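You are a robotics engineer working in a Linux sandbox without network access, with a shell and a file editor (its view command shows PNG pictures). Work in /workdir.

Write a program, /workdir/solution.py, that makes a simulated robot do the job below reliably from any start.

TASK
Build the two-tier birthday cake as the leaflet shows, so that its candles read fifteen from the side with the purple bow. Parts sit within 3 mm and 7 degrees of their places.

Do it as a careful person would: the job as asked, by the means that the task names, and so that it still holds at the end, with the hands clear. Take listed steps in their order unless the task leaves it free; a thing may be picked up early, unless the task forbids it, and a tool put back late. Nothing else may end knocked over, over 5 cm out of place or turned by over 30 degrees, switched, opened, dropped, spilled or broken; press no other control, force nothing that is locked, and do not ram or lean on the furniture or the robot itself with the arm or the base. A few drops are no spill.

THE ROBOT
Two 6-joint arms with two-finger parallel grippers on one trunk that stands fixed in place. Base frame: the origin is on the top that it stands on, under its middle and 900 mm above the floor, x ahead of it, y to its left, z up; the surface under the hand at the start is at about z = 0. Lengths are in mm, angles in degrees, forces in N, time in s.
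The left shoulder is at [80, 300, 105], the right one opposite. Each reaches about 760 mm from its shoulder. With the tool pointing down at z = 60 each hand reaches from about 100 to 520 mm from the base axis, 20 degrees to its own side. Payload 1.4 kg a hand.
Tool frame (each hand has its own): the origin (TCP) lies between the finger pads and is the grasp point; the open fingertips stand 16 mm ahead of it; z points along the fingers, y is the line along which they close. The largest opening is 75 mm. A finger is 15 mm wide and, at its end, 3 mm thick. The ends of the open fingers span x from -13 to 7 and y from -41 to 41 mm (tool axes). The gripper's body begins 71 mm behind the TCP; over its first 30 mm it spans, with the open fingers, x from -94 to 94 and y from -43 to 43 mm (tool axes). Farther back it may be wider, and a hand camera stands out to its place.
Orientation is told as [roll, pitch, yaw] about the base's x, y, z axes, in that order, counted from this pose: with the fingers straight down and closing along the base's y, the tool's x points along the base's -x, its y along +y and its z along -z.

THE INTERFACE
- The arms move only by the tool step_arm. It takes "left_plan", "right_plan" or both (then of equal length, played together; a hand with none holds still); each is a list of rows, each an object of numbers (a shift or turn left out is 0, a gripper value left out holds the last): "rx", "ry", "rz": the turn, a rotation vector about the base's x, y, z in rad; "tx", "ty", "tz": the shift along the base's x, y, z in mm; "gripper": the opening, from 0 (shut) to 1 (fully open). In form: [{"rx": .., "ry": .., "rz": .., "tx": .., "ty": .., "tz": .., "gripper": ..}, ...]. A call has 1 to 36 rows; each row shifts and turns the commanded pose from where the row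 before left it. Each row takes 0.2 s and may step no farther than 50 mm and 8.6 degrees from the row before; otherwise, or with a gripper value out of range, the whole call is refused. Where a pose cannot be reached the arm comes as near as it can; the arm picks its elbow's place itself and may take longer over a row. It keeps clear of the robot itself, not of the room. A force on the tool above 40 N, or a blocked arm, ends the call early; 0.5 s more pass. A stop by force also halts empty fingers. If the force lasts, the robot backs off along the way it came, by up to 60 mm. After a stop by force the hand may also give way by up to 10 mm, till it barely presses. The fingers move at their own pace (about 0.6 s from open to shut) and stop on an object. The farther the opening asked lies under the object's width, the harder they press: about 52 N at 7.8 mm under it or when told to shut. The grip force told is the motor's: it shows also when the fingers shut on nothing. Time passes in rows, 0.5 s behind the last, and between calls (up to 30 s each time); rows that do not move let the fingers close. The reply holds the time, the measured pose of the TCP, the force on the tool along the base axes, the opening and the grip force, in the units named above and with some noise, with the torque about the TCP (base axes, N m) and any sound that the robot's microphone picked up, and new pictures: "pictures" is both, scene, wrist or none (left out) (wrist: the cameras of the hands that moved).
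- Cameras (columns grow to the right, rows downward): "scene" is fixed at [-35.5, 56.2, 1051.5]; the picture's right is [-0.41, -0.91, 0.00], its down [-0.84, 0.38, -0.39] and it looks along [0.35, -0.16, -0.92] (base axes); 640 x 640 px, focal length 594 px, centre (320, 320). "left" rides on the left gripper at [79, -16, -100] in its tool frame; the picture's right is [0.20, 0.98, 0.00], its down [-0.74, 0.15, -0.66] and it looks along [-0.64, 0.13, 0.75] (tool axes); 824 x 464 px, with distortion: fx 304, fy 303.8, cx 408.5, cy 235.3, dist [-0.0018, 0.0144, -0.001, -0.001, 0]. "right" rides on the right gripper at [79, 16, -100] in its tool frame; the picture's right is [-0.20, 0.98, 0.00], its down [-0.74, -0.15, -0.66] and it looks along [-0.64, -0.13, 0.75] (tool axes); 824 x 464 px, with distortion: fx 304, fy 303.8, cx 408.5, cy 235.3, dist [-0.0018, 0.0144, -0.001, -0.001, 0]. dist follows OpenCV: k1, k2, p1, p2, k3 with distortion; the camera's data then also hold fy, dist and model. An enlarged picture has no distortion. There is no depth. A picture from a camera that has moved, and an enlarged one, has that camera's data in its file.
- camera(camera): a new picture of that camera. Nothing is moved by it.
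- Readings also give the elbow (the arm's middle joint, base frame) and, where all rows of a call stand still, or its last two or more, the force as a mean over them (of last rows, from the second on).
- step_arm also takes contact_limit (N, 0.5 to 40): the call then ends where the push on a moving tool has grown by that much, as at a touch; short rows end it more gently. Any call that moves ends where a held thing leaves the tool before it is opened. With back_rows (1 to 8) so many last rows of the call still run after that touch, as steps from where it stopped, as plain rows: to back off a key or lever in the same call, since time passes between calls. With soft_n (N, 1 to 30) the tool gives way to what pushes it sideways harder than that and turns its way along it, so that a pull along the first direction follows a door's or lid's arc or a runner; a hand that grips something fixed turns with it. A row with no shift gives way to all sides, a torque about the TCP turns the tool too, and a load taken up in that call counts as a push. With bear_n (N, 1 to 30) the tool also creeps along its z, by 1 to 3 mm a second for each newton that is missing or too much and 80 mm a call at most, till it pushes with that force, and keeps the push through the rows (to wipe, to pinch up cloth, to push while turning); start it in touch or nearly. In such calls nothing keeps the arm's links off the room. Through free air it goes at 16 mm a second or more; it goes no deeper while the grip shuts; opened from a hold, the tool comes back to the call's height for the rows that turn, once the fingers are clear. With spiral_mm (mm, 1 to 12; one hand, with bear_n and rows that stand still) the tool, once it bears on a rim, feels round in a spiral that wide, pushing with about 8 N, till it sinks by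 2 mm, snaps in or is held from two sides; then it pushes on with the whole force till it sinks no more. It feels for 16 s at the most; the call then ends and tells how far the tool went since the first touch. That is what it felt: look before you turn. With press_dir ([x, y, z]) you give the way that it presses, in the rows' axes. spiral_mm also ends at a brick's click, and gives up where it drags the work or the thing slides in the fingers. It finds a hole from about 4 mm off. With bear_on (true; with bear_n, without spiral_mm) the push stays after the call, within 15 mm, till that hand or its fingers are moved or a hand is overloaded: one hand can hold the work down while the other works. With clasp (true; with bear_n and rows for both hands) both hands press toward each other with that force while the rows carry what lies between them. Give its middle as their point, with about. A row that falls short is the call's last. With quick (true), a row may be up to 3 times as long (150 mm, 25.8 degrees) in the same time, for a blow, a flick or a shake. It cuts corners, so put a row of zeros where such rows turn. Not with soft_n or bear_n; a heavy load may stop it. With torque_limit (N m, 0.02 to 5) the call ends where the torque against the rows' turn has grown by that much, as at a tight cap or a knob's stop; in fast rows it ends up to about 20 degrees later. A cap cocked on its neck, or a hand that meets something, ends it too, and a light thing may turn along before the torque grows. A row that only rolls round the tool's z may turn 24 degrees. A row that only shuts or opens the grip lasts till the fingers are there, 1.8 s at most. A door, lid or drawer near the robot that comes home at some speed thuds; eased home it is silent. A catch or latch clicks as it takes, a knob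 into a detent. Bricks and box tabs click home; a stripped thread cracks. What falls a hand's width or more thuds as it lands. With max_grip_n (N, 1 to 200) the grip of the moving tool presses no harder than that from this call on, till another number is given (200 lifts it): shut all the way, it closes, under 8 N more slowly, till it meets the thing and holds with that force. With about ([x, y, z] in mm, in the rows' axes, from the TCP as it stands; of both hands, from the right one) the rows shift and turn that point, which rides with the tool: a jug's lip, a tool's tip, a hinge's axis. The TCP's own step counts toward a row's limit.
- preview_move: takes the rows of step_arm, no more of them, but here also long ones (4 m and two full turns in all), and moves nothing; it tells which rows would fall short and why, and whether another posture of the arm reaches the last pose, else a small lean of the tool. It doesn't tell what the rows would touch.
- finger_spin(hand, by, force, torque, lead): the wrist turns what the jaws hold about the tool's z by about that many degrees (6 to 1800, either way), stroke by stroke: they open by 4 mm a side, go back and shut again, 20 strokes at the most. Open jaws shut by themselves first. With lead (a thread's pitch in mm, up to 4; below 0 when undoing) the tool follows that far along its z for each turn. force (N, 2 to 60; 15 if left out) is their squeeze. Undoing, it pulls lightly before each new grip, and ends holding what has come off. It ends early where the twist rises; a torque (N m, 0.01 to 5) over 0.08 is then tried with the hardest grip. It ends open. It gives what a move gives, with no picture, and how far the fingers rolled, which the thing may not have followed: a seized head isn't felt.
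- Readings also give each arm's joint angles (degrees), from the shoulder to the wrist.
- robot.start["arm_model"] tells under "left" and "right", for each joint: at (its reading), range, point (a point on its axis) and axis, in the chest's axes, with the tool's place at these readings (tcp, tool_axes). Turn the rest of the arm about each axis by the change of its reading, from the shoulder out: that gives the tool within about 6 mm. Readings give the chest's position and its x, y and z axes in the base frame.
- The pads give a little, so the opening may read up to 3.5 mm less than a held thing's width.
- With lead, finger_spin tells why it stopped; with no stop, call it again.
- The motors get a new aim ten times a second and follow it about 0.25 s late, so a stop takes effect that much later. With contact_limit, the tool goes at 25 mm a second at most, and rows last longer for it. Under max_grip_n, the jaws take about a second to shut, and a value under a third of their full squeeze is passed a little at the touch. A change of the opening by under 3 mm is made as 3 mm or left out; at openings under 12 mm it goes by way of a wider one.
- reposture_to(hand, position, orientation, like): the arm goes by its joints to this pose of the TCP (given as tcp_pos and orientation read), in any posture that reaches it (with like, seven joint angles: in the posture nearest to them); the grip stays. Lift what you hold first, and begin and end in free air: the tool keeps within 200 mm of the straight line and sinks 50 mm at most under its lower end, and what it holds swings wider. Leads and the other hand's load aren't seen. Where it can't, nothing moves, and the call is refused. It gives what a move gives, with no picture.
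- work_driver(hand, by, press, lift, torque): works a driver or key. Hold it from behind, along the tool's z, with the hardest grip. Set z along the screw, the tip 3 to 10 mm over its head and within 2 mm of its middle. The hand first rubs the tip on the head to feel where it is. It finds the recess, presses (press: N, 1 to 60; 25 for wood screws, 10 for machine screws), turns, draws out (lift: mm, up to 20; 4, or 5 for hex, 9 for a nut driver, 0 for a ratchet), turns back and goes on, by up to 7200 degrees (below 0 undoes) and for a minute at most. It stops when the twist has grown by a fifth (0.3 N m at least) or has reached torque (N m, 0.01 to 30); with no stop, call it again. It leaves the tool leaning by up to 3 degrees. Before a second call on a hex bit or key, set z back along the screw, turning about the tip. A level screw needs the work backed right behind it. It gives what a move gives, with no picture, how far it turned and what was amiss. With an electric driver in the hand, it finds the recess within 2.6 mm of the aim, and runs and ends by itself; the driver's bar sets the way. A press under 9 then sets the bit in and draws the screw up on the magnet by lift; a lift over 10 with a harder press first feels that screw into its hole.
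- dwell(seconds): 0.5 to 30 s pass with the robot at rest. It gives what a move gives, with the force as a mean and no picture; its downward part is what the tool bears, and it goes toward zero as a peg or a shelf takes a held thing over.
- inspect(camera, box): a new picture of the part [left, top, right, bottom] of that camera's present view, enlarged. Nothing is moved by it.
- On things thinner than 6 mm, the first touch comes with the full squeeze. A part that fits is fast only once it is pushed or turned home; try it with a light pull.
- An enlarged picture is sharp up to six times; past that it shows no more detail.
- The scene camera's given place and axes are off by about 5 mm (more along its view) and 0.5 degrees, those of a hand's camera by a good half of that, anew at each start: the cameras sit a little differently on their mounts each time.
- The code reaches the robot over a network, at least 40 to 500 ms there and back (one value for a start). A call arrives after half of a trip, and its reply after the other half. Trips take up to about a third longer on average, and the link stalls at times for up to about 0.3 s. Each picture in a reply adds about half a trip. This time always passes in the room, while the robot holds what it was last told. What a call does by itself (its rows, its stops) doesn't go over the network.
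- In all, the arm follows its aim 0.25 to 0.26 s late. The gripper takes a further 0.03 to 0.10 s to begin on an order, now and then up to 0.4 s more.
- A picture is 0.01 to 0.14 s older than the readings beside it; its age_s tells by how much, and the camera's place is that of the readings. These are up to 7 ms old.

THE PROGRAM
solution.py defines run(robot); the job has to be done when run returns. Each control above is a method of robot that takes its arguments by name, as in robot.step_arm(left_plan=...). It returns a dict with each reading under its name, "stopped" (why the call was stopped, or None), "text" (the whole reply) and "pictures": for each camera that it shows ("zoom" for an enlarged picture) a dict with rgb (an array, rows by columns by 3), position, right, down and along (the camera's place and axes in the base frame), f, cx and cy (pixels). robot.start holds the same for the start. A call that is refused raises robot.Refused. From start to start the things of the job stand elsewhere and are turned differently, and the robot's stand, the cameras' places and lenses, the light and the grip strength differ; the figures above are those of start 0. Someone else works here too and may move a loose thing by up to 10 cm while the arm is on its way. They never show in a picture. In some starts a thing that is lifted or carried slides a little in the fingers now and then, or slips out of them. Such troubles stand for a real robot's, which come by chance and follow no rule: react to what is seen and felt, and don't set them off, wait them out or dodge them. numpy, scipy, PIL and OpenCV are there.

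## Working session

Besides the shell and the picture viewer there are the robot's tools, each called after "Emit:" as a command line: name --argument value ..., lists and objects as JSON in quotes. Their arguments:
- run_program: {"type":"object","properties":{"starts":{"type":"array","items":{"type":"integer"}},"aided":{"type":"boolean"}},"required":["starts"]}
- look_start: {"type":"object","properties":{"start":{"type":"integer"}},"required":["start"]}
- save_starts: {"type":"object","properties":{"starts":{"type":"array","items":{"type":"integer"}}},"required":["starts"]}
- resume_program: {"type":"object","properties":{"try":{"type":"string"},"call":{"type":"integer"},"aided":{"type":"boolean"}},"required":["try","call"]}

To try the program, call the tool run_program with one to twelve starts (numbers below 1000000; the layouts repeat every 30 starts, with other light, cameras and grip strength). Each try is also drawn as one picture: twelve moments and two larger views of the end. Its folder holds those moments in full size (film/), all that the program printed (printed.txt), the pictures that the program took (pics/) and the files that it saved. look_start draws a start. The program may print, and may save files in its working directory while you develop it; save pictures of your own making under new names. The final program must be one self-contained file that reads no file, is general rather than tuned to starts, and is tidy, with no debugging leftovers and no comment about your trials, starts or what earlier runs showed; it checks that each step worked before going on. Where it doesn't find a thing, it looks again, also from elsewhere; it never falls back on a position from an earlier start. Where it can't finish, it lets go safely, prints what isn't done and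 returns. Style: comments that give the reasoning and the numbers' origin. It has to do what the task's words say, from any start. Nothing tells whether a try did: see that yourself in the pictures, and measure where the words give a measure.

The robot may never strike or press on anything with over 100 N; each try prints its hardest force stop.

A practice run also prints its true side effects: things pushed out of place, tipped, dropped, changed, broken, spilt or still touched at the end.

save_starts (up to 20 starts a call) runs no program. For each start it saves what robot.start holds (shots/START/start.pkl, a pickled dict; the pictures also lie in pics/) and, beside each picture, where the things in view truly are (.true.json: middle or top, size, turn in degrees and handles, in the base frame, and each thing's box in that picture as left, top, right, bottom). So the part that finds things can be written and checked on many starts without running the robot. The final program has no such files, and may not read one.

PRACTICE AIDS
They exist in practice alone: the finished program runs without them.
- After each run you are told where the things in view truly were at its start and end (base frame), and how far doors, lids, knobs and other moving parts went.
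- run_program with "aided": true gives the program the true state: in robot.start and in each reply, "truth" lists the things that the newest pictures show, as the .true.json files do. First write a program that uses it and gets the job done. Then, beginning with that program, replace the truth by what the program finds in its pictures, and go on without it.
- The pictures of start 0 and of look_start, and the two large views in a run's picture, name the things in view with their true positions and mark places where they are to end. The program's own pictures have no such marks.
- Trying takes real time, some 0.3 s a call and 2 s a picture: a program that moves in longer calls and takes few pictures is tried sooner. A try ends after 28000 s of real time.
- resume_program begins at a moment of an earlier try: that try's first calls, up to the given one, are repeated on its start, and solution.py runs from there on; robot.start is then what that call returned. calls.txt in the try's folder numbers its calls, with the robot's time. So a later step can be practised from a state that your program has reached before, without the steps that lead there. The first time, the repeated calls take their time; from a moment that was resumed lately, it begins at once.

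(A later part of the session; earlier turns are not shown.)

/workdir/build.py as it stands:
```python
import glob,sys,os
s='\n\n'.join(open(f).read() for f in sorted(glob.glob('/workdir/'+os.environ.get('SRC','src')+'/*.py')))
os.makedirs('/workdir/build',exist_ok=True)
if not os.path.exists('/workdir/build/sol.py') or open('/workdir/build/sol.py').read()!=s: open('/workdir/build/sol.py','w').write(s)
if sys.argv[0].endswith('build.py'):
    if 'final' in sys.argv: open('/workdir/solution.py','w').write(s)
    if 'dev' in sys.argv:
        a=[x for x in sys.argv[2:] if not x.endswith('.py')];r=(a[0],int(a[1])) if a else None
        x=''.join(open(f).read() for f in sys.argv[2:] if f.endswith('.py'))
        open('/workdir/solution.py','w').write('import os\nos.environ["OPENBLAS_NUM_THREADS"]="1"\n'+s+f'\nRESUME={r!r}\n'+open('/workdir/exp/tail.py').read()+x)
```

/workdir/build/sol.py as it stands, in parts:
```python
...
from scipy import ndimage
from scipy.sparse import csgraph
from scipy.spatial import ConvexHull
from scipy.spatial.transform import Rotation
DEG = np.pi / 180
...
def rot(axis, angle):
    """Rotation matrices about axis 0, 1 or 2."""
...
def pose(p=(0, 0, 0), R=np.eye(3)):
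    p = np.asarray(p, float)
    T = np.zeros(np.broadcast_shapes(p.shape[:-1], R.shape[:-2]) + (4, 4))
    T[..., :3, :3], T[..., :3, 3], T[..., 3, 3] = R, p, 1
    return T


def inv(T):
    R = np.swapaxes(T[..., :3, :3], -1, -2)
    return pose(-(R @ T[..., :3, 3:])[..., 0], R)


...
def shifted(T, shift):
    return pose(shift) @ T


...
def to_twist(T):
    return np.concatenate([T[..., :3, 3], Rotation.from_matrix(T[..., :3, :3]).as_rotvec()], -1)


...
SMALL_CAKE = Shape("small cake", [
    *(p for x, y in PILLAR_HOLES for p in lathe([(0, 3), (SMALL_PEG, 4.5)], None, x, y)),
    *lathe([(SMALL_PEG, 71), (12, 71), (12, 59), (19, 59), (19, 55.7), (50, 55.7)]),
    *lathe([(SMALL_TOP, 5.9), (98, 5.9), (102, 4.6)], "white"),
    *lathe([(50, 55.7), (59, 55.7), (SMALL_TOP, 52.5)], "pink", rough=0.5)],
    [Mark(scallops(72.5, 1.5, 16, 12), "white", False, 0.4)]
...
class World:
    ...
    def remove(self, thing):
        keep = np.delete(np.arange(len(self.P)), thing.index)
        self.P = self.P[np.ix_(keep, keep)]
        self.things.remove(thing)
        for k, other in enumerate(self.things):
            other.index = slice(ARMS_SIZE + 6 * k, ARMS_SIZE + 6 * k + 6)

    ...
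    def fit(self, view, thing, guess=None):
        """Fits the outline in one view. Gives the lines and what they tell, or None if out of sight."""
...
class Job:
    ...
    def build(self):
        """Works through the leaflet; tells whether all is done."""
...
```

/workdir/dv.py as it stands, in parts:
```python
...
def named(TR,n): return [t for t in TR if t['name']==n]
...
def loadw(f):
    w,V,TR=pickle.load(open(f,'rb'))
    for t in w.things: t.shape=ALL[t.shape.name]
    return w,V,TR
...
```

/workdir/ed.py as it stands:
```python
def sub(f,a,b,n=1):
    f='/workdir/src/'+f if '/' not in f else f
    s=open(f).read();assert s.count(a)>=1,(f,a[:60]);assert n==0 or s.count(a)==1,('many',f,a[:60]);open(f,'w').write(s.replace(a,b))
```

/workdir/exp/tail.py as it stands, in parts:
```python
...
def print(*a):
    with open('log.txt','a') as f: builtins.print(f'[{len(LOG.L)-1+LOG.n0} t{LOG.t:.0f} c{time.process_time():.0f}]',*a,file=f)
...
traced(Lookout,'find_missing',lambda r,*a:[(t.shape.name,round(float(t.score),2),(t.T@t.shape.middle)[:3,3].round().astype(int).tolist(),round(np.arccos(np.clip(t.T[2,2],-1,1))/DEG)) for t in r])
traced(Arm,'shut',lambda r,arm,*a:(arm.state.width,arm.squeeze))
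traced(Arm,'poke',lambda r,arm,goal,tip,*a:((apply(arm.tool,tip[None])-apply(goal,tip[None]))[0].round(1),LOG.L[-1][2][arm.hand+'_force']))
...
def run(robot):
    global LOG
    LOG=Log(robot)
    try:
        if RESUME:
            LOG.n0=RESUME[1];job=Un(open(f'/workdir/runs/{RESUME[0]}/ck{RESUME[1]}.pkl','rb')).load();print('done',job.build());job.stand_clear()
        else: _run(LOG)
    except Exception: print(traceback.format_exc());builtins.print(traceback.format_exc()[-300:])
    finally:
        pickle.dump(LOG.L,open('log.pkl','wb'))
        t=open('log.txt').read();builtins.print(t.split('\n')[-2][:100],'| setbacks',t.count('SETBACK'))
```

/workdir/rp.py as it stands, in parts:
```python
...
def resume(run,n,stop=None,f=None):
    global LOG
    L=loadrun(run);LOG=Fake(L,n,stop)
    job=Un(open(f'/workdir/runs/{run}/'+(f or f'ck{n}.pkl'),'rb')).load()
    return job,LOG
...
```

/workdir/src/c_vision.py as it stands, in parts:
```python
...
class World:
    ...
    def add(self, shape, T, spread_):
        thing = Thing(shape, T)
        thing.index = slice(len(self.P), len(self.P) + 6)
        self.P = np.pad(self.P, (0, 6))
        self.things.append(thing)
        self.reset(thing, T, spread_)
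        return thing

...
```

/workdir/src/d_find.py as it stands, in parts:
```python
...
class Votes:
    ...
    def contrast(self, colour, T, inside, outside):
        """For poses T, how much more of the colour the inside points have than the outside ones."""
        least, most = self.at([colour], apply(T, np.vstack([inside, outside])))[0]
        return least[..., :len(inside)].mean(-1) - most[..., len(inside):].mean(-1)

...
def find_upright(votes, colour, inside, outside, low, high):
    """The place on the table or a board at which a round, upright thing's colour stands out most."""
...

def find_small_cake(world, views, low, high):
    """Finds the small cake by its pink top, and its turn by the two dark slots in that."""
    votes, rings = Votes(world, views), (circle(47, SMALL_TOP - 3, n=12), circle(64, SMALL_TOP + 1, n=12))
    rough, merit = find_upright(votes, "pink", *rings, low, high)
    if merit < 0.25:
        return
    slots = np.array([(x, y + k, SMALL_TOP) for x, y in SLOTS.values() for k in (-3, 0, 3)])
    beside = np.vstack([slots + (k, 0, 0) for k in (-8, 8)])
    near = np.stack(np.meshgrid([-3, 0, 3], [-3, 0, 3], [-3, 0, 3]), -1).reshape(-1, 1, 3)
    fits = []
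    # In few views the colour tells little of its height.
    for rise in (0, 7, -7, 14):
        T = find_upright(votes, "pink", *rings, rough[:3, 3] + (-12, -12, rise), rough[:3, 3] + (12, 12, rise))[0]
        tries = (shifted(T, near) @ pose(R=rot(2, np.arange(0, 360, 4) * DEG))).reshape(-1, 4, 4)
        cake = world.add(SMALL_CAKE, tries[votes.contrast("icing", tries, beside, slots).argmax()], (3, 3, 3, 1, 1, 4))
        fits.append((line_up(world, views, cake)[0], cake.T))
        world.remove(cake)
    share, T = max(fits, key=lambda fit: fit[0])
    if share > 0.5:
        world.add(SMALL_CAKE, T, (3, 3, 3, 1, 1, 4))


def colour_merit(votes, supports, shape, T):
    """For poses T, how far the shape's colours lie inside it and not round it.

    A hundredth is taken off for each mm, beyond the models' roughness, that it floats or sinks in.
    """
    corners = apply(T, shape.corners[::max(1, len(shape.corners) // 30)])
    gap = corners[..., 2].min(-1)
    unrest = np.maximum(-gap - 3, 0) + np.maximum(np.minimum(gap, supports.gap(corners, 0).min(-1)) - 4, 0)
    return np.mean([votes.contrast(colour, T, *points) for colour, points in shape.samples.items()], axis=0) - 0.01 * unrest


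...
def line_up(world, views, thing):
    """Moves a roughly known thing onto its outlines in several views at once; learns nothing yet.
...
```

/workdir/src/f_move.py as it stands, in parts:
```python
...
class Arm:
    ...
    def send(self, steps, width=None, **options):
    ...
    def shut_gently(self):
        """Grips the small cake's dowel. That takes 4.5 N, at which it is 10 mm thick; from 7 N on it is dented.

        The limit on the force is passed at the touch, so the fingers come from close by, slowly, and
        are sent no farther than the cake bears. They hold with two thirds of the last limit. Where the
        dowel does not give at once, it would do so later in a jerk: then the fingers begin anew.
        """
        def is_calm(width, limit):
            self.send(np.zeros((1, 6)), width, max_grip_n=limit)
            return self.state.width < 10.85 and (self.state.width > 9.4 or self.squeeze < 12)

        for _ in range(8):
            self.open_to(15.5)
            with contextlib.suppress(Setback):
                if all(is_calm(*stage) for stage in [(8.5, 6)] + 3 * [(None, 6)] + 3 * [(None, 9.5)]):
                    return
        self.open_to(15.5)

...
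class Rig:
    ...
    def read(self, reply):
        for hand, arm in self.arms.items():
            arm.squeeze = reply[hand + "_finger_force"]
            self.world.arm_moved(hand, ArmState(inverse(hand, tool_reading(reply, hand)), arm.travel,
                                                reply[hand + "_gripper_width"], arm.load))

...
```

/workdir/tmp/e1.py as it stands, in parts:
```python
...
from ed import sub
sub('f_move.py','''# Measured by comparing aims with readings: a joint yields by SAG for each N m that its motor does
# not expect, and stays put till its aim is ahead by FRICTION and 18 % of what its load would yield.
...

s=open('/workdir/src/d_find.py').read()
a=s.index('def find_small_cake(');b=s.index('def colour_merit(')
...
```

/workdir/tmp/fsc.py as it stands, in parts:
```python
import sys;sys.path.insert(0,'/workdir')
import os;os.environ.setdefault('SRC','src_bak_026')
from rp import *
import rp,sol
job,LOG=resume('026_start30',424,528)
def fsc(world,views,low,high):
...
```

```bash
cd /workdir && cat > tmp/e2.py <<'E'
import sys;sys.path.insert(0,'/workdir')
from ed import sub
sub('a_geo.py','from scipy.sparse import csgraph\n','')
sub('f_move.py','''        def is_calm(width, limit):
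            self.send(np.zeros((1, 6)), width, max_grip_n=limit)
''','''        def is_calm(order):
            self.send(np.zeros((1, 6)), **order)
''')
sub('f_move.py','''                if all(is_calm(*stage) for stage in [(8.5, 6)] + 3 * [(None, 6)] + 3 * [(None, 9.5)]):
''','''                if all(map(is_calm, [{"width": 8.5, "max_grip_n": 6}, {}, {}, {}, {"max_grip_n": 9.5}, {}, {}])):
''')
E
python3 tmp/e2.py; sed -i "s/^traced(Arm,'shut',lambda r,arm,\*a:(arm.state.width,arm.squeeze))/traced(Arm,'shut',lambda r,arm,*a:(arm.state.width,arm.squeeze));traced(Arm,'shut_gently',lambda r,arm,*a:(arm.state.width,arm.squeeze))/" exp/tail.py
python3 build.py && python3 tmp/names.py build/sol.py; cat > tmp/fsc2.py <<'E'
import sys;sys.path.insert(0,'/workdir')
import os;os.environ.setdefault('SRC','src_bak_026')
from rp import *
import rp,sol,time
s=open('/workdir/src/d_find.py').read();exec(s[s.index('def find_small_cake('):s.index('def colour_merit(')].replace("    share, T = max","    print([(round(a,2),b[:3,3].round()) for a,b in fits])\n    share, T = max"),sol.__dict__)
for ck,stop in ((282,424),(424,528),(528,631)):
    job,LOG=resume('026_start30',ck,stop)
    t=time.time()
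    try: job.build()
    except End as e: print('end',e,LOG.n,time.time()-t)
E
python3 tmp/fsc2.py; cat src/e_plan.py src/e_take.py
```

```text
unused local key in genexpr
unused local key in genexpr
unused local M in squeezed
unused local colour in lathe
unused local x in lathe
unused local y in lathe
unused local rough in lathe
unused local step in border
unused local width in gripper_solids
unused local k in genexpr
unused local shapes in named
unused local without in solids
unused local arms in solids
unused local plank in find_landmarks
unused local votes in colour_merit
unused local turns in tries_with
unused local tested in find_parts
unused local tree in grow
unused local spins in present
unused local other in crowding
unused local width in crowding
unused local world in ways_on
unused local seat in ways_on
unused local light in plan_pick
unused local turned in plan_pick
unused local then in plan_pick
unused local at in path_along
unused local known in find_missing
unused local step in open_places
unused globals ['FINGER', 'RAIL_HOLES', '_', 'run', 'x', 'y']
unknown attrs ['Refused', 'equations', 'preview_move', 'reposture_to', 'start', 'step_arm', 'vertices']
unused methods []
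unused attrs ['edges', 'surprise']
the small cake has slipped out
[(0.48, array([ 309., -389.,   22.])), (0.49, array([ 310., -390.,   23.])), (0.49, array([ 310., -389.,   22.])), (0.28, array([ 302., -392.,   28.]))]
end  425 8.533517599105835
[(0.47, array([ 306., -382.,   17.])), (0.55, array([ 304., -382.,   21.])), (0.37, array([ 309., -391.,   14.])), (0.5, array([ 301., -382.,   21.]))]
end  529 5.0723443031311035
[(0.56, array([ 304., -380.,   23.])), (0.5, array([ 305., -379.,   24.])), (0.44, array([ 306., -381.,   19.])), (0.42, array([ 306., -380.,   33.]))]
end  632 4.987879753112793
# ---------------------------------------------------------------- clearance and routes

def finger_spheres():
    sections, rows = np.array(FINGER_SECTIONS[::-1], float), [(-80, 12, -53, 13)]
    for z in (14.7, 9, 2, -7, -17, -29, -48):
        x0, x1, thick = (np.interp(z, sections[:, 0], sections[:, k]) for k in (1, 2, 3))
        count = int(np.ceil((x1 - x0 - thick) / max(thick, 7))) + 1
        rows += [(x, thick / 2, z, thick / 2) for x in np.linspace(x0 + thick / 2, x1 - thick / 2, count)]
    return np.array(rows)


# Spheres are rows (x, y, z, radius). Those away from the fingertips are drawn some mm too large.
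FINGER_SPHERES = finger_spheres()
BODY_SPHERES = {hand: np.array([(x, y, -70, 20) for x in (-80, -56, -32, -9) for y in (-31, 0, 31)]
                               + [(-44, 0, z, 36) for z in (-105, -140, -175)] + [(87, -18 * s, -111, 27)]
                               + [(x, -7 * s, -113, 18) for x in (5, 30, 55)], float) for hand, s in SIDE.items()}
ALONG_LINKS = np.array([np.interp(np.r_[0.4:1:4j, 1.2:2:5j, 2.5, 3], range(4), row) for row in np.eye(4)]).T
LINK_RADIUS = 48

# The robot's mast and the arms' feet, and the back of the table, which is crowded with the kitchen's things.
ROOM = Solids.of([Piece(np.vstack([circle(65, 0, 15), circle(65, 630, -87, -13)]))]
                 + [p for x, y, _ in BASE.values() for p in box((x - 38, x + 38), (y - 102, y + 102), (0, 58))]
                 + box((735, 1200), (-900, 900), (0, 450)) + box((530, 735), (-900, -200), (0, 170)))
MARGIN = 20          # in free moves: the arm trails its path by up to a degree, 9 mm at the hand
GRAZE = -1.5         # the least gap of all: the spheres stand out of the true fingers by about that
TRAVEL_COST = np.array([1.0, 1.0, 0.8, 0.6, 0.5, 0.4])
USEFUL_MIN = JOINT_MIN + np.array([0, 0, 10, 0, 0, 0]) * DEG      # an elbow that is nearly straight cannot be steered
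HOME = np.array([0, -10, 75, 75, 0, 0]) * DEG
PARKS = {hand: np.array([(35 * s, -30, 80, 75, 0, 0), (75 * s, 0, 65, 80, 0, 0)]) * DEG for hand, s in SIDE.items()}


def hand_spheres(hand, tool, width):
    """The middles (..., n, 3) and the radii of a gripper's spheres; width may be an array too."""
    local = np.vstack([FINGER_SPHERES, FINGER_SPHERES * (1, -1, 1, 1), BODY_SPHERES[hand]])
    side = np.repeat([0.5, -0.5, 0], [len(FINGER_SPHERES)] * 2 + [len(BODY_SPHERES[hand])])
    return apply(tool, local[:, :3] + (np.asarray(width)[..., None] * side)[..., None] * (0, 1, 0)), local[:, 3]


def joint_room(q):
    """How far the nearest joint is from its limit."""
    return np.minimum(q - USEFUL_MIN, JOINT_MAX - q).min(-1)


class Space:
    """What one arm, with what it holds, has to keep clear of."""

    def __init__(self, world, hand, without=(), others=None):
        """others: the solids of the other arm, if it is not to be taken as it stands."""
        self.world, self.hand = world, hand
        held = [t for t in world.things if t.hand == hand]
        self.load = sum(MASS[t.shape] for t in held)
        self.held = np.vstack([np.zeros((0, 3))] + [apply(t.T, t.shape.skin) for t in held if t not in without])
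        if others is None:
            others = [world.arm_solids(OTHER[hand], world.arms[OTHER[hand]])]
        self.solids = Solids.join([ROOM] + world.solids(list(without) + held) + others)

    def joints(self, tool):
        return self.world.readings_for(self.hand, tool, self.load)

    def gap(self, q, width, far=MARGIN + 5.0):
        """The least gap at readings q (n, 6); minus infinity where a joint is at its limit."""
        gaps, inside = np.full(len(q), -np.inf), joint_room(q) > 2 * DEG
        if not inside.any():
            return gaps
        tool, points = self.world.chain_at(self.hand, q[inside], self.load)
        middles, radii = hand_spheres(self.hand, tool, np.broadcast_to(width, len(q))[inside])
        middles, radii = np.hstack([middles, apply(tool, self.held)]), np.r_[radii, np.ones(len(self.held))]
        # The hand against the arm's own foot and upper arm.
        own = np.hstack([points[:, :1] * (1, 1, 0.3), points[:, :1], (ALONG_LINKS @ points)[:, :3]])
        near = np.linalg.norm(middles[:, ::2, None] - own[:, None], axis=-1) - radii[::2, None] - LINK_RADIUS
        middles, radii = np.hstack([middles, ALONG_LINKS @ points]), np.r_[radii, np.full(len(ALONG_LINKS), LINK_RADIUS)]
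        gaps[inside] = np.minimum(np.minimum(self.solids.gap(middles, radii, far), middles[..., 2] - radii).min(1),
                                  near.min((1, 2)))
        # A posture at which a move has failed counts as an obstacle some 8 degrees wide.
        for failed in self.world.shunned[self.hand]:
            gaps = np.minimum(gaps, 100 * (np.linalg.norm((q - failed) * TRAVEL_COST, axis=1) - 8 * DEG))
        return gaps


def route(space, width, start, goal, joints=lambda q: q, weights=TRAVEL_COST, lift=None):
    """Clear straight legs between two states; None if there are none.

    The states are joint readings, unless `joints` makes readings of them. A tree of paths grows
    from each end, at random and toward the state `lift`, till a leg joins the two.
    """
    rng, ends = space.world.rng, np.array([start, goal])
    lift = np.r_[(start[0] + goal[0]) / 2, HOME[1:]] if lift is None else lift
    tight = np.minimum(space.gap(joints(ends), width), MARGIN)
    if tight[1] < GRAZE:
        return None
    tight[0] = max(tight[0], -30)

    def length(a, b):
        return np.linalg.norm((a - b) * weights, axis=-1)

    def reached(a, b, count):
        """For legs from states a to states b: which of `count` states along each are reached."""
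        states = np.linspace(a, b, count + 1)[1:].reshape(-1, len(start))
        # Near its ends a route may be as tight as they are.
        need = np.minimum(margin, (tight - 2 + 50 * length(states[:, None], ends)).min(1))
        return np.minimum.accumulate((space.gap(joints(states), width) > need).reshape(count, -1))

    def first_clear(a, b):
        return next((k for k in np.flatnonzero(reached(a, b, 6)[-1])
                     if reached(a[k], b[k], int(length(a[k], b[k]) / 0.04) + 1).all()), None)

    def grow(tree, tips, count=30):
        size = rng.uniform(0.15, 1, (count, 1))
        aims = start + (goal - start) * np.clip(rng.uniform(-0.5, 1.5, (count, 1)), 0, 1)
        aims += (lift - aims) * size * rng.uniform(0, 1, aims.shape) + 0.2 * size * rng.standard_normal(aims.shape) / weights
        stems = length(aims[:, None], tips).argmin(1)
        # Half of the shoots go any way from anywhere: that is what leads out of a narrow place.
        stems[::2] = rng.integers(len(tips), size=count // 2)
        aims[::2] = tips[stems[::2]] + rng.standard_normal(aims[::2].shape) / weights
        shoots = (aims - tips[stems]) * (0.4 / length(aims, tips[stems]))[:, None]
        shares = reached(tips[stems], tips[stems] + shoots, 10).mean(0)
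        tree += [tree[k] + [tips[k] + share * shoot] for k, shoot, share in zip(stems, shoots, shares) if share > 0.15]

    trees = [[start]], [[goal]]
    # Where the full margin leaves no way, half of it has to do.
    for margin in np.clip(np.linspace(1.3, 0.3, 24), 0.5, 1) * MARGIN:
        tips = [np.array([path[-1] for path in tree]) for tree in trees]
        apart = length(tips[0][:, None], tips[1])
        i, j = np.unravel_index(np.argsort(apart * rng.uniform(1, 2, apart.shape), axis=None)[:40], apart.shape)
        if (k := first_clear(tips[0][i], tips[1][j])) is not None:
            path, legs = np.array(trees[0][i[k]] + trees[1][j[k]][::-1]), []
            while len(path) > 1:
                skip = first_clear(path[:1].repeat(len(path) - 2, 0), path[:1:-1]) if len(path) > 2 else None
                step = 1 if skip is None else len(path) - 1 - skip
                legs.append(joints(np.linspace(path[0], path[step], 60)))
                path = path[step:]
            return legs
        for tree, ends_ in zip(trees, tips):
            grow(tree, ends_)
    return None


def level_route(space, width, start, goal):
    """A route between two tool poses that turns the held thing about the vertical alone."""
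    def joints(states):
        return space.joints(pose(states[:, :3], rot(2, states[:, 3]) @ start[:3, :3]))

    turn = goal[:3, :3] @ start[:3, :3].T
    turn = np.arctan2(turn[1, 0], turn[0, 0])
    for turn in (turn, turn - 2 * np.pi * np.sign(turn)):
        a, b = np.r_[start[:3, 3], 0], np.r_[goal[:3, 3], turn]
        legs = route(space, width, a, b, joints, np.array([1 / 350] * 3 + [0.4]), np.r_[(a + b)[:2] / 2, b[2] + 30, turn / 2])
        if legs and np.abs(np.diff(np.vstack(legs), axis=0)).max() < 30 * DEG:
            return legs
    return None


def viewpoint(space, points, seen_from=(), distance=(190, 300), rise=(20, 60), blockers=None, facing=None):
    """Readings from which the hand's camera sees most of the points, and from a new side.

    Gives a few, the best first. facing: the points' normals, if they lie on a surface.
    """
    world, hand, rng, count = space.world, space.hand, space.world.rng, 4000
    middle, high, around = points.mean(0), rng.uniform(*rise, count) * DEG, rng.uniform(0, 2 * np.pi, count)
    outward = np.c_[np.cos(high) * np.cos(around), np.cos(high) * np.sin(around), np.sin(high)]
    away = rng.uniform(*distance, count)
    # The fingers fill the picture's lower middle, so the points go into its upper half.
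    R = (frame(-outward, -UP) @ rot(2, rng.normal(0, 1.0, count)) @ rot(0, -rng.uniform(5, 22, count) * DEG)
         @ rot(1, rng.uniform(-25, 25, count) * DEG))
    cameras = pose(middle + outward * away[:, None], R)
    q = space.joints(cameras @ inv(world.mount(hand)))
    cost = away / distance[0] + 0.35 * np.linalg.norm((q - world.arms[hand].q) * TRAVEL_COST, axis=1)
    for eye in seen_from:
        cost += 2 * np.abs(outward @ unit(eye - middle)) ** 3
    usable = np.flatnonzero(joint_room(q) > 6 * DEG)
    usable = usable[np.argsort(cost[usable])[:400]]
    usable = usable[space.gap(q[usable], world.arms[hand].width) > MARGIN]
    usable = np.r_[usable[:30], rng.permutation(usable[30:])[:40]]
    own = gripper_solids(hand, world.arms[hand].width, False).at(inv(world.mount(hand)))
    for k in usable:
        eye, local = cameras[k, :3, 3], apply(inv(cameras[k]), points)
        shown = ((np.abs(local[:, :2]) < local[:, 2:] * (1.2, 0.68)).all(1) & ~own.hide(np.zeros(3), local, 2)
                 & ~(blockers or space.solids).hide(eye, points, 1))
        cost[k] += 8 * (1 - np.mean(shown * (1 if facing is None else (facing * unit(eye - points)).sum(1) > 0.25)))
    return q[usable[np.argsort(cost[usable])[:4]]]
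# ---------------------------------------------------------------- grips

MASS = {SMALL_CAKE: 0.46, PILLAR: 0.02, CROWN: 0.03, **dict.fromkeys([*ROSES.values(), *CANDLES.values()], 0.01)}
# How deep a part sinks into its seat.
SINKS = {SMALL_CAKE: SMALL_PEG, PILLAR: 32, CROWN: 40,
         **dict.fromkeys(ROSES.values(), 24), **dict.fromkeys(CANDLES.values(), CANDLE_PEG)}
ALL_ROUND = np.arange(0, 360, 10)
# Where a shape is gripped: height on its axis, width there, turns about the axis, and a cost.
STATIONS = {
    PILLAR: [(89, 24, ALL_ROUND, 0), (68, 18, ALL_ROUND, 0), (56, 18, ALL_ROUND, 0.2), (16, 14, ALL_ROUND, 1)],
    SMALL_CAKE: [(85, 12, ALL_ROUND, 0)],
    CROWN: [(52, 31, ALL_ROUND, 0.5), (62, 36, ALL_ROUND, 1), (24, 19.2, ALL_ROUND, 0), (10, 19.2, ALL_ROUND, 0.5)],
    **dict.fromkeys(ROSES.values(), [(35, 30, ALL_ROUND, 0), (10, 5.1, ALL_ROUND, 1)]),
    CANDLES["candle 1"]: [(z, 12, (90, 270), cost) for z, cost in ((30, 0.5), (42, 0), (55, 0.3))]
    + [(37, 9.4, (0, 180), 1.5), (8, 3.6, (90, 270), 2)],
    CANDLES["candle 5"]: [(z, 12, (90, 270), cost) for z, cost in ((27, 0.5), (42, 0), (57, 0.3))]
    + [(32, 27, (0, 180), 1.5), (8, 3.6, (90, 270), 2)]}
SPARE = 14           # by so much the fingers open wider than the part: twice the hand's error, on each side
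LET_GO = 7           # and by so much to let go of it
BACK = 35            # the straight way in and out: the fingertips' 16 mm and the widest part's half
HANDOVER_COST = 4.0  # about that of a grip with 2 mm of room: a hand-over is one more thing that may fail


class Grips:
    """All ways to grip a shape. T[kind, spin] are the tool's poses in the shape's frame.

    Only a round shape has more than one spin: it may be put down at another than it was taken.
    """

    def __init__(self, T, width, cost):
        self.T, self.width, self.cost = np.array(T), np.array(width, float), np.array(cost, float)

    @staticmethod
    @functools.cache
    def of(shape, bold=False):
        """bold: a rose's head is nearly a ball, so the fingers may also close on it askew."""
        rows = []
        for (height, width, spins, cost), lean, back, skew in itertools.product(
                STATIONS[shape], range(-170, 181, 10), (2, 10), (0, -20, 20, -40, 40, -60, 60)):
            if skew and not (bold and shape in ROSES.values() and width > 10 and back > 2 and 30 <= abs(lean) <= 150):
                continue
            turn = rot(2, np.array(spins) * DEG) @ rot(1, lean * DEG) @ TOOL_DOWN @ rot(2, skew * DEG)
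            T = pose((0, 0, height), turn) @ pose((1.5, 0, -back))
            # The fingers must shut on this station first, and pass the rest of the shape on their way in.
            shut = shape.solids.gap(*hand_spheres("left", T[0], width)).min()
            way_in = T[0] @ pose(np.outer(range(0, -BACK, -7), UP))
            if shut > -0.8 and shape.solids.gap(*hand_spheres("left", way_in, width + SPARE)).min() > 3:
                # The small cake hangs safest where its dowel lies along the fingers.
                cost += back / 16 + abs(skew) / 20 + (lean / 25) ** 2 * (shape is SMALL_CAKE)
                rows += [(T, width, cost)] if shape.round else [(t[None], width, cost) for t in T]
        return Grips(*zip(*rows))

    @classmethod
    def present(cls, thing, width):
        """The grip that a part is held with. The holes' play lets it go in leaning by 3 degrees."""
        spins = rot(2, ALL_ROUND * DEG if thing.shape.round else np.zeros(1))
        leans = [np.eye(3)] + [rot(2, a) @ rot(0, 3 * DEG) @ rot(2, -a) for a in np.arange(0, 360, 60) * DEG]
        return cls([pose(R=lean @ spins) @ inv(thing.T) for lean in leans], [width] * 7, [0] + [1] * 6)


def tightness(gap):
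    """The cost of a gap: nothing at 12 mm, 4 at 2 mm and 10 where it grazes."""
    return np.where(gap > GRAZE, 4 * ((12 - np.clip(gap, GRAZE, 12)) / 10) ** 3, np.inf)


def stance_cost(space, tool, width, spare, rises):
    """The cost of tool poses (..., 4, 4) that are entered along the fingers and left upward, or the reverse."""
    shape, tool = tool.shape[:-2], tool.reshape(-1, 4, 4)
    width, alive, cost = np.broadcast_to(width, shape).ravel(), np.arange(len(tool)), np.full(len(tool), np.inf)
    gap, room = np.full(len(tool), 12.0), np.full(len(tool), 14 * DEG)
    for back, rise in [(0, 0), (BACK, 0), (BACK / 2, 0)] + [(0, rise) for rise in rises]:
        q = space.joints(shifted(tool[alive] @ pose((0, 0, -back)), rise * UP))
        gap[alive] = np.minimum(gap[alive], space.gap(q, width[alive] + spare * (rise == 0), 12))
        room[alive] = np.minimum(room[alive], joint_room(q))
        alive = alive[gap[alive] > GRAZE]
    cost[alive] = (tightness(gap) + 5 * (1 - room / (14 * DEG)) ** 2)[alive]
    return cost.reshape(shape)


def lift_height(shape, T):
    """How far a part is lifted straight up: a standing one may stick in a hole as deep as its peg."""
    return 18 + SINKS[shape] * (T[2, 2] > 0.9)


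def pick_costs(world, hand, thing, grips, T, without=()):
    """The cost of each grip for lifting a part from pose T, or for laying it there."""
    space, rise = Space(world, hand, [thing, *without], []), lift_height(thing.shape, T)
    return stance_cost(space, T @ grips.T, grips.width[:, None], SPARE, (rise / 2, rise)) + grips.cost[:, None]


def place_costs(world, hand, shape, grips, seat, extra=()):
    """The cost of each grip for lowering a part into its seat."""
    space = Space(world, hand, [t for t in world.things if t.hand], list(extra))
    space.load, tool, depth = MASS[shape], seat @ grips.T, SINKS[shape]
    # A push along the fingers is steadiest, and the camera sees the peg best from the side.
    eye = unit(apply(tool, CAMERA[hand][None, :3, 3])[..., 0, :] - seat[:3, 3])
    return (stance_cost(space, tool, grips.width[:, None], LET_GO, (depth / 2 + 4, depth + 18))
            + 1.2 * (1 + tool[..., 2, 2]) + np.abs(eye[..., 2]) ** 4 + grips.cost[:, None])


def crowding(hand, tools, widths, other, width, spare):
    """The cost of a hand's grips on a part that the other hand has with the grip `other`."""
    solids = Solids.join([gripper_solids(OTHER[hand], width + wider).at(other @ pose((0, 0, -back)))
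                          for wider, back in ((0, 0), (spare, 0), (spare, 20))])
    gap = np.full(tools.shape[:2], 14.0)
    for back in (0, 15, 30):
        alive = np.nonzero(gap > 2)
        spheres = hand_spheres(hand, tools[alive] @ pose((0, 0, -back)), widths[alive[0]])
        gap[alive] = np.minimum(gap[alive], solids.gap(*spheres, 14).min(-1))
    # Both arms' errors add up here, so the gap counts as 2 mm less.
    return tightness(np.where(gap > 2, gap - 2, -np.inf))


def ways_on(world, shape, grips, seat):
    """Yields the cost of getting a part to its seat, for each hand and each kind of grip.

    At first without a hand-over, then with one more allowed each time.
    """
    costs = {hand: place_costs(world, hand, shape, grips, seat).min(1) for hand in HANDS}
    yield costs
    for _ in range(0 if shape is SMALL_CAKE else 3):
        before, costs = costs, dict(costs)
        for hand in HANDS:
            left = before[OTHER[hand]].copy()
            for _ in range(10):
                k = left.argmin()
                if left[k] == np.inf:
                    break
                shared = crowding(hand, grips.T, grips.width + LET_GO, grips.T[k, 0], grips.width[k], SPARE).min(1)
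                costs[hand] = np.minimum(costs[hand], left[k] + HANDOVER_COST + shared + grips.cost)
                # Grips much like this one would tell nothing new.
                left[np.linalg.norm(apply(grips.T[:, 0], [(0, 0, 0), (0, 0, -40), (0, 30, 0)])
                                    - apply(grips.T[k, 0], [(0, 0, 0), (0, 0, -40), (0, 30, 0)]), axis=-1).max(1) < 19] = np.inf
        yield costs


class Plan:
    """The next thing to do with a part: which hand is to grip it how, and where it is to be then."""

    def __init__(self, cost=np.inf, thing=None, hand=None, grip=None, width=None, at=None):
        self.cost, self.thing, self.hand, self.grip, self.width, self.at = cost, thing, hand, grip, width, at


def cheapest(plans):
    return min(plans, key=lambda plan: plan.cost, default=Plan())


def best_grip(thing, hand, grips, costs, at=None):
    kind, spin = np.unravel_index(costs.argmin(), costs.shape)
    return Plan(costs[kind, spin], thing, hand, grips.T[kind, spin], grips.width[kind], at)


def plan_pick(world, things, seat, bold=False):
    """The best part and grip to begin the way to a seat with.

    bold: with grips askew too, and nudging other loose parts that lie in the fingers' way.
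    """
    shape, best = things[0].shape, Plan()
    grips = Grips.of(shape, bold)
    picks = {(thing, hand): pick_costs(world, hand, thing, grips, thing.T) for thing in things for hand in HANDS}
    if bold:
        light = [t for t in world.things if t.shape in MASS and t.shape is not SMALL_CAKE and t.T[2, 3] < BIG_TOP / 2]
        picks = {(thing, hand): np.minimum(costs, pick_costs(world, hand, thing, grips, thing.T, light) + 8)
                 for (thing, hand), costs in picks.items()}
    least = min(costs.min() for costs in picks.values())
    for count, onward in enumerate(ways_on(world, shape, grips, seat)):
        best = cheapest(best_grip(thing, hand, grips, costs + onward[hand][:, None]) for (thing, hand), costs in picks.items())
        if best.cost <= least + min(costs.min() for costs in onward.values()) + (count + 1) * (HANDOVER_COST + 1):
            break
    if shape is not SMALL_CAKE:
        return best
    # The small cake is too heavy to hand over, but it fits its stand at each quarter turn.
    for quarters in (1, 2, 3):
        turned = things[0].T @ pose(R=rot(2, quarters * np.pi / 2))
        there = {hand: pick_costs(world, hand, things[0], grips, turned) for hand in HANDS}
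        then = HANDOVER_COST + min((there[hand] + onward[hand][:, None]).min() for hand in HANDS)
        best = cheapest([best] + [best_grip(things[0], hand, grips, picks[things[0], hand] + there[hand] + then, turned)
                                  for hand in HANDS])
    return best


def plan_meeting(world, thing, grips, onward):
    """Where the hands best meet, and how the other one takes the part, given its costs from there on."""
    giver, taker, rng, best = thing.hand, OTHER[thing.hand], world.rng, Plan()
    given, width = inv(thing.T), world.arms[giver].width + 2
    kinds = np.flatnonzero(np.isfinite(onward))
    costs = (crowding(taker, grips.T[kinds], grips.width[kinds] + SPARE, given, width, LET_GO)
             + onward[kinds, None] + HANDOVER_COST)
    # The hands meet over the table's middle, in one of many random poses that suit both arms.
    spaces = {hand: Space(world, hand, [thing], []) for hand in HANDS}
    meetings = pose(rng.uniform((180, -260, 110), (430, 260, 380), (6000, 3)), Rotation.random(6000, random_state=rng).as_matrix())
    q = spaces[giver].joints(meetings @ given)
    meetings = meetings[(joint_room(q) > 8 * DEG) & (Space(world, giver, others=[]).gap(q, width) > MARGIN)]
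    for k in np.argsort((costs + rng.uniform(0, 0.7, costs.shape)).ravel())[:60]:
        kind, spin = kinds[k // costs.shape[1]], k % costs.shape[1]
        cost, grip, wide = costs.ravel()[k], grips.T[kind, spin], grips.width[kind]
        if cost >= best.cost:
            continue
        at = meetings[joint_room(spaces[taker].joints(meetings @ grip)) > 8 * DEG][:40]
        extra = (stance_cost(spaces[giver], at @ given, width, LET_GO, ()) + at[:, 2, 3] / 300
                 + stance_cost(spaces[taker], at @ grip, wide, SPARE, ()))
        for i in np.argsort(extra)[:3]:
            if cost + extra[i] < best.cost:
                arm = world.arm_solids(giver, ArmState(spaces[giver].joints(at[i] @ given), 0, width))
                if Space(world, taker, [thing], [arm]).gap(spaces[taker].joints(at[i, None] @ grip), wide)[0] > 1:
                    best = Plan(cost + extra[i], thing, taker, grip, wide, at[i])
    return best


def plan_held(world, thing, seat):
    """What to do with a held part: the grip as it is to stand on the seat, or a hand-over."""
    held, grips = Grips.present(thing, world.arms[thing.hand].width + 2), Grips.of(thing.shape)
    best = best_grip(thing, thing.hand, held, place_costs(world, thing.hand, thing.shape, held, seat))
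    if thing.shape is not SMALL_CAKE and best.cost > 2 * HANDOVER_COST:
        for count, onward in enumerate(ways_on(world, thing.shape, grips, seat)):
            best = cheapest([best, plan_meeting(world, thing, grips, onward[OTHER[thing.hand]])])
            if best.cost < (count + 4) * HANDOVER_COST:
                break
    return best


def resting_place(world, thing):
    """A pose just above a free spot of the table, at which the hand can let a part go; or None."""
    hand, rng, count = thing.hand, world.rng, 600
    turns = rot(2, rng.uniform(0, 2 * np.pi, count)) @ rot(1, rng.uniform(0, 1.2, count)) @ rot(2, rng.uniform(0, 2 * np.pi, count))
    T = pose(rng.uniform((200, -450, 0), (500, 450, 0), (count, 3)), turns @ TOOL_DOWN @ thing.T[:3, :3])
    T[:, 2, 3] = 3 - apply(T, thing.shape.corners)[..., 2].min(1)
    space, middle = Space(world, hand, [thing], []), (T @ thing.shape.middle)[:, :3, 3]
    cost = (stance_cost(space, T @ inv(thing.T), world.arms[hand].width, SPARE, (20, 40)) + middle[:, 2] / 5
            + tightness(space.solids.gap(middle, thing.shape.radius + 10)))
    return T[cost.argmin()] if cost.min() < np.inf else None
```

```bash
cd /workdir && cat > tmp/e3.py <<'E'
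import sys;sys.path.insert(0,'/workdir')
from ed import sub
sub('d_find.py','''    if share > 0.5:
        world.add(SMALL_CAKE, T, (3, 3, 3, 1, 1, 4))
''','''    if share + merit / 2 > 0.6:
        world.add(SMALL_CAKE, T, (3, 3, 3, 1, 1, 4)).score = share + merit / 2
''')
E
python3 tmp/e3.py; python3 build.py; cat tmp/fe.py; grep -n "score\|sought" src/c_vision.py
```

```text
# finder on recorded surveys: python3 tmp/fe.py RUN...
import sys;sys.path.insert(0,'/workdir')
from rp import *
NAMES={'pillar':'white cake pillar','red rose':'red rose pick','yellow rose':'yellow rose pick','crown':'gold crown topper','candle 1':'purple one candle','candle 5':'purple five candle','small cake':'small pink cake'}
for run in sys.argv[1:]:
    f=f'/workdir/tmp/fe_{run}.pkl'
    if not os.path.exists(f):
        L=loadrun(run);cks=sorted(int(f.split('ck')[-1][:-4]) for f in glob.glob(f'/workdir/runs/{run}/ck*.pkl'))
        V,TR=views_of(L[:cks[0]+1] if cks else L);del L
        w=World(V[0].arms);w.arms=V[-1].arms;cake=find_landmarks(w,V);find_bottle(w,V);find_small_cake(w,V,(100,-620,0),(520,200,24))
        pickle.dump((w,V,TR),open(f,'wb'))
    w,V,TR=loadw(f);t0=time.time()
    for t in w.things: t.looks=t.shape
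    class R: world=w;views=V
    e=Lookout(R);e.cake=w.things[0];e.find_missing(*TABLE)
    out=[];n=collections.Counter();sc=collections.defaultdict(list)
    off=np.median([(t.T@t.shape.middle)[:3,3]-min(named(TR,NAMES[t.shape.name]),key=lambda x:np.linalg.norm((t.T@t.shape.middle)[:3,3]-x['centre']))['centre'] for t in w.things if t.shape.name in NAMES],axis=0)
    for t in w.things:
        if t.shape.name in NAMES:
            c=(t.T@t.shape.middle)[:3,3]-off;x=min(named(TR,NAMES[t.shape.name]),key=lambda x:np.linalg.norm(c-x['centre']));err=c-x['centre'];tl=np.degrees(np.arccos(min(1,t.T[2,2])));n[t.shape.name]+=1
            s=getattr(t,'score',0)
            if np.linalg.norm(err)>4 or abs(tl-x['tilt'])>10: out.append(f"{t.shape.name} s{s:.2f} e{err.round()} t{tl:.0f}/{x['tilt']}")
            else: sc[t.shape.name[:3]].append(s)
    miss=[(s.name,PARTS.count(s)-n[s.name]) for s in dict.fromkeys(PARTS) if PARTS.count(s)>n[s.name]]
    print(run[4:],len(w.things),'off',off.round(1),'sm' if n['small cake'] else 'NOSMALL',{k:round(float(min(v)),2) for k,v in sc.items() if k!='sma'},'MISS',miss,'BAD',out,f'{time.time()-t0:.0f}s',flush=True)
120:    """Short lines across a shape's outline in one view, scored for where the true edge lies."""
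152:        self.score_edges(view, along)
154:    def score_edges(self, view, along):
169:        score = here / (here + 14) * (0.1 + 0.9 * inner) * (1 - 0.6 * outer)
170:        self.score = np.where((here >= before) & (here > after), score, 0)
174:        """Each line's edge scores, blurred so that a near miss still counts, with zeros at its ends."""
177:        return np.pad(np.sqrt(np.sqrt(self.score.astype(np.float32) ** 4 @ near)), ((0, 0), (1, 1)))
191:            pull = self.score * np.exp(-0.5 * (miss / np.hypot(slack, self.noise)[:, None]) ** 2)
235:        self.score = 1.0         # how well the pictures bore it out when it was found
236:        self.sought = False      # whether that was from close by
```

```bash
cd /workdir && cat > tmp/fs3.py <<'E'
import sys;sys.path.insert(0,'/workdir')
from rp import *
for f in sorted(glob.glob('/workdir/tmp/fe_017*.pkl'))[:12]:
    w,V,TR=loadw(f)
    for t in w.things: t.looks=t.shape
    old=w.named(SMALL_CAKE)
    for t in old: w.remove(t)
    t0=time.time();find_small_cake(w,V,(100,-620,0),(520,200,24));t=w.named(SMALL_CAKE)
    print(f[-14:-4],[(round(float(x.score),2),to_twist(inv(old[0].T)@x.T).round(2)) for x in t],round(time.time()-t0,1))
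E
python3 tmp/fs3.py
```

```text
17_start84 [(1.15, array([ 0.23, -0.43,  0.28, -0.01, -0.  ,  0.  ]))] 2.8
17_start85 [(1.15, array([-0.13, -0.09,  0.34, -0.  ,  0.  ,  0.  ]))] 3.3
17_start86 [(1.18, array([ 0.21, -0.19,  0.1 , -0.01, -0.01, -0.4 ]))] 3.4
17_start87 [(1.12, array([-0.03, -0.14, -0.1 , -0.  , -0.  , -0.01]))] 3.3
17_start88 [(1.13, array([ 0.4 , -0.42,  0.94,  0.  ,  0.01,  0.02]))] 2.7
17_start89 [(1.19, array([ 0.22, -0.48,  0.03, -0.01,  0.  ,  0.  ]))] 2.9
17_start90 [(1.13, array([ 0.56, -0.65,  0.91, -0.  ,  0.  ,  0.01]))] 2.5
17_start91 [(1.21, array([ 0.05, -0.09, -0.24,  0.  , -0.  ,  0.01]))] 2.6
17_start92 [(1.19, array([-0.39,  0.14,  0.89, -0.  ,  0.01,  0.  ]))] 3.8
17_start93 [(1.17, array([ 1.75, -2.95,  4.92, -0.02, -0.01, -0.39]))] 3.0
17_start94 [(1.16, array([-0.05, -0.36,  0.08, -0.  ,  0.  ,  0.01]))] 2.6
17_start95 [(1.11, array([ 0.62, -0.5 ,  0.71,  0.  , -0.  ,  0.01]))] 2.8
```

```bash
cd /workdir && grep -n "SMALL_CAKE *=" -B16 -A14 src/b_shapes.py | cut -c1-190; cat > tmp/fs3.py <<'E'
import sys;sys.path.insert(0,'/workdir')
from rp import *
import sol
s=open('/workdir/src/d_find.py').read();exec(s[s.index('def find_small_cake('):s.index('def colour_merit(')].replace("    share, T = max","    print([(round(float(a),2),round(float(np.degrees(np.arctan2(b[1,0],b[0,0])))),round(float(b[2,3]))) for a,b in fits])\n    share, T = max"),sol.__dict__)
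for f in ['/workdir/tmp/fe_017_start86.pkl','/workdir/tmp/fe_017_start93.pkl','/workdir/tmp/fe_017_start84.pkl']:
    w,V,TR=loadw(f)
    for t in w.things: t.looks=t.shape
    old=w.named(SMALL_CAKE)
    for t in old: w.remove(t)
    sol.find_small_cake(w,V,(100,-620,0),(520,200,24));t=w.named(SMALL_CAKE)
    print('old',np.degrees(np.arctan2(old[0].T[1,0],old[0].T[0,0])),old[0].T[2,3],named(TR,'small pink cake')[0]['yaw'] if 'yaw' in named(TR,'small pink cake')[0] else named(TR,'small pink cake')[0])
E
python3 tmp/fs3.py
```

```text
164-
165-
166-BIG_TOP, SMALL_TOP, SMALL_PEG, CANDLE_PEG = 80.0, 62.0, 8.0, 18.0
167-PILLAR_HOLES = [(31.9 * a, 31.9 * b) for a in (1, -1) for b in (1, -1)]
168-ROSE_HOLES = {"yellow rose": [(78.8, 0.0), (-78.8, 0.0)], "red rose": [(0.0, 78.8), (0.0, -78.8)]}
169-SLOTS = {"candle 1": (30.0, -18.0), "candle 5": (30.0, 18.0)}
170-
171-BIG_CAKE = Shape("large cake", lathe([(0, 120), (3, 120), (3, 106), (12, 106), (12, 101), (BIG_TOP, 101)]), [
172-    *(Mark(circle(8, BIG_TOP, x, y), "icing", rough=0.5) for x, y in PILLAR_HOLES),
173-    *(Mark(circle(4, BIG_TOP, x, y, 12), "icing", rough=0.5) for holes in ROSE_HOLES.values() for x, y in holes),
174-    Mark(circle(119.8, 3.5, n=120), "gold", False, 0.7)])
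175-PILLAR = Shape("pillar", lathe([(0, 3.5), (7, 7), (32, 7), (32, 12), (37, 12), (42, 9), (80, 9), (85, 12), (94, 12)],
176-                               "white"), round_=True)
177-ROSES = {name: Shape(name, lathe([(0, 1), (5, 2.55), (24, 2.55)], "green")
178-                     + lathe([(24, 7), (33, 15), (37, 15), (47, 7.5)], name.split()[0], rough=RAGGED), round_=True)
179-         for name in ROSE_HOLES}
180:SMALL_CAKE = Shape("small cake", [
181-    *(p for x, y in PILLAR_HOLES for p in lathe([(0, 3), (SMALL_PEG, 4.5)], None, x, y)),
182-    *lathe([(SMALL_PEG, 71), (12, 71), (12, 59), (19, 59), (19, 55.7), (50, 55.7)]),
183-    *lathe([(SMALL_TOP, 5.9), (98, 5.9), (102, 4.6)], "white"),
184-    *lathe([(50, 55.7), (59, 55.7), (SMALL_TOP, 52.5)], "pink", rough=0.5)],
185-    [Mark(scallops(72.5, 1.5, 16, 12), "white", False, 0.4)]
186-    + [Mark(border([(x + 2.3 * a, y + 5.3 * b, SMALL_TOP) for a, b in ((1, 1), (-1, 1), (-1, -1), (1, -1))], 1.6), "icing")
187-       for x, y in SLOTS.values()])
188-CROWN = Shape("crown", lathe([(0, 9.6), (39, 9.6), (46, 15), (58, 16)], "gold", rough=0.25) + lathe([(58, 16), (70, 19)]),
189-              round_=True)
190-BLADE = box((-1.8, 1.8), (-5, 5), (0, CANDLE_PEG))
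191-CANDLES = {
192-    "candle 1": Shape("candle 1", BLADE + stroke([(-7.4, 4), (7.4, 4)]) + stroke([(0.6, 4), (0.6, 42.2), (-8.2, 34.3)])),
193-    "candle 5": Shape("candle 5", BLADE + stroke([(8, 42.2), (-6, 42.2), (-6.7, 25.6), (-1, 27.4), (6, 24.7), (9.3, 16),
194-                                                 (6.5, 7.4), (-0.5, 4), (-5.5, 5.5), (-9.2, 9)]))}
[(0.63, -155, 24), (0.85, -176, 24), (0.85, -176, 23), (0.85, -176, 23)]
old -152.52410718836012 22.782081978809344 -86.0
[(0.62, -160, 23), (0.82, -179, 23), (0.83, -179, 24), (0.83, -179, 29)]
old -156.10286503827638 24.093458284226394 -89.0
[(0.84, -173, 22), (0.84, -173, 22), (0.84, -173, 22), (0.83, -173, 21)]
old -173.05322989593103 21.672266546823188 -83.0
```

```bash
cd /workdir && cat > tmp/e4.py <<'E'
import sys;sys.path.insert(0,'/workdir')
from ed import sub
s=open('/workdir/src/d_find.py').read()
a=s.index('    fits = []\n    # In few views');b=s.index('def colour_merit(')
sub('d_find.py',s[a:b],'''
    def turned(T):
        tries = (shifted(T, near) @ pose(R=rot(2, np.arange(0, 360, 4) * DEG))).reshape(-1, 4, 4)
        return tries[votes.contrast("icing", tries, beside, slots).argmax()]

    def best_of(poses):
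        fits = []
        for T in poses:
            cake = world.add(SMALL_CAKE, T, doubt)
            fits.append((line_up(world, views, cake)[0], cake.T))
            world.remove(cake)
        return max(fits, key=lambda fit: fit[0])

    # In few views the colour tells little of its height, and its plate fits as well one scallop of 16 further on.
    T = best_of(turned(find_upright(votes, "pink", *rings, *(rough[:3, 3] + [(-12, -12, rise), (12, 12, rise)]))[0])
                for rise in (0, 7, -7, 14))[1]
    share, T = best_of([turned(T), *(T @ pose(R=rot(2, np.array([0, 1, -1]) * np.pi / 8)))])
    if share + merit / 2 > 0.6:
        world.add(SMALL_CAKE, T, doubt).score = share + merit / 2


''')
sub('d_find.py','''    beside = np.vstack([slots + (k, 0, 0) for k in (-8, 8)])
''','''    beside, doubt = np.vstack([slots + (k, 0, 0) for k in (-8, 8)]), (3, 3, 3, 1, 1, 4)
''')
E
python3 tmp/e4.py; python3 build.py; cat > tmp/fs3.py <<'E'
import sys;sys.path.insert(0,'/workdir')
from rp import *
for f in sorted(glob.glob('/workdir/tmp/fe_01*.pkl'))[-24:]:
    try: w,V,TR=loadw(f)
    except Exception as e: continue
    for t in w.things: t.looks=t.shape
    for t in w.named(SMALL_CAKE): w.remove(t)
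    find_small_cake(w,V,(100,-620,0),(520,200,24));t=w.named(SMALL_CAKE)[0];x=named(TR,'small pink cake')[0]
    print(f[-13:-4],round(float(t.score),2),'yaw err %.1f'%((np.degrees(np.arctan2(t.T[1,0],t.T[0,0]))-x['yaw']+90+180)%360-180),'z %.1f'%t.T[2,3],end=' | ')
E
python3 tmp/fs3.py
```

```text
7_start84 1.14 yaw err 0.4 z 22.0 | 7_start85 1.15 yaw err 0.1 z 22.6 | 7_start86 1.17 yaw err 0.5 z 22.8 | 7_start87 1.12 yaw err 1.0 z 22.3 | 7_start88 1.13 yaw err 0.6 z 21.4 | 7_start89 1.19 yaw err 0.5 z 23.6 | 7_start90 1.13 yaw err 1.0 z 22.5 | 7_start91 1.21 yaw err -0.0 z 22.6 | 7_start92 1.18 yaw err 0.4 z 22.8 | 7_start93 1.16 yaw err 0.2 z 23.3 | 7_start94 1.15 yaw err 0.2 z 22.8 | 7_start95 1.11 yaw err 0.9 z 22.6 | 
```

```bash
cd /workdir && echo 'T_CAP=2500' > exp/cap.py && python3 build.py dev exp/cap.py && cp -r src src_bak_027 && python3 -c "import ast;ast.parse(open('solution.py').read())"
```

```text
(no output)
```

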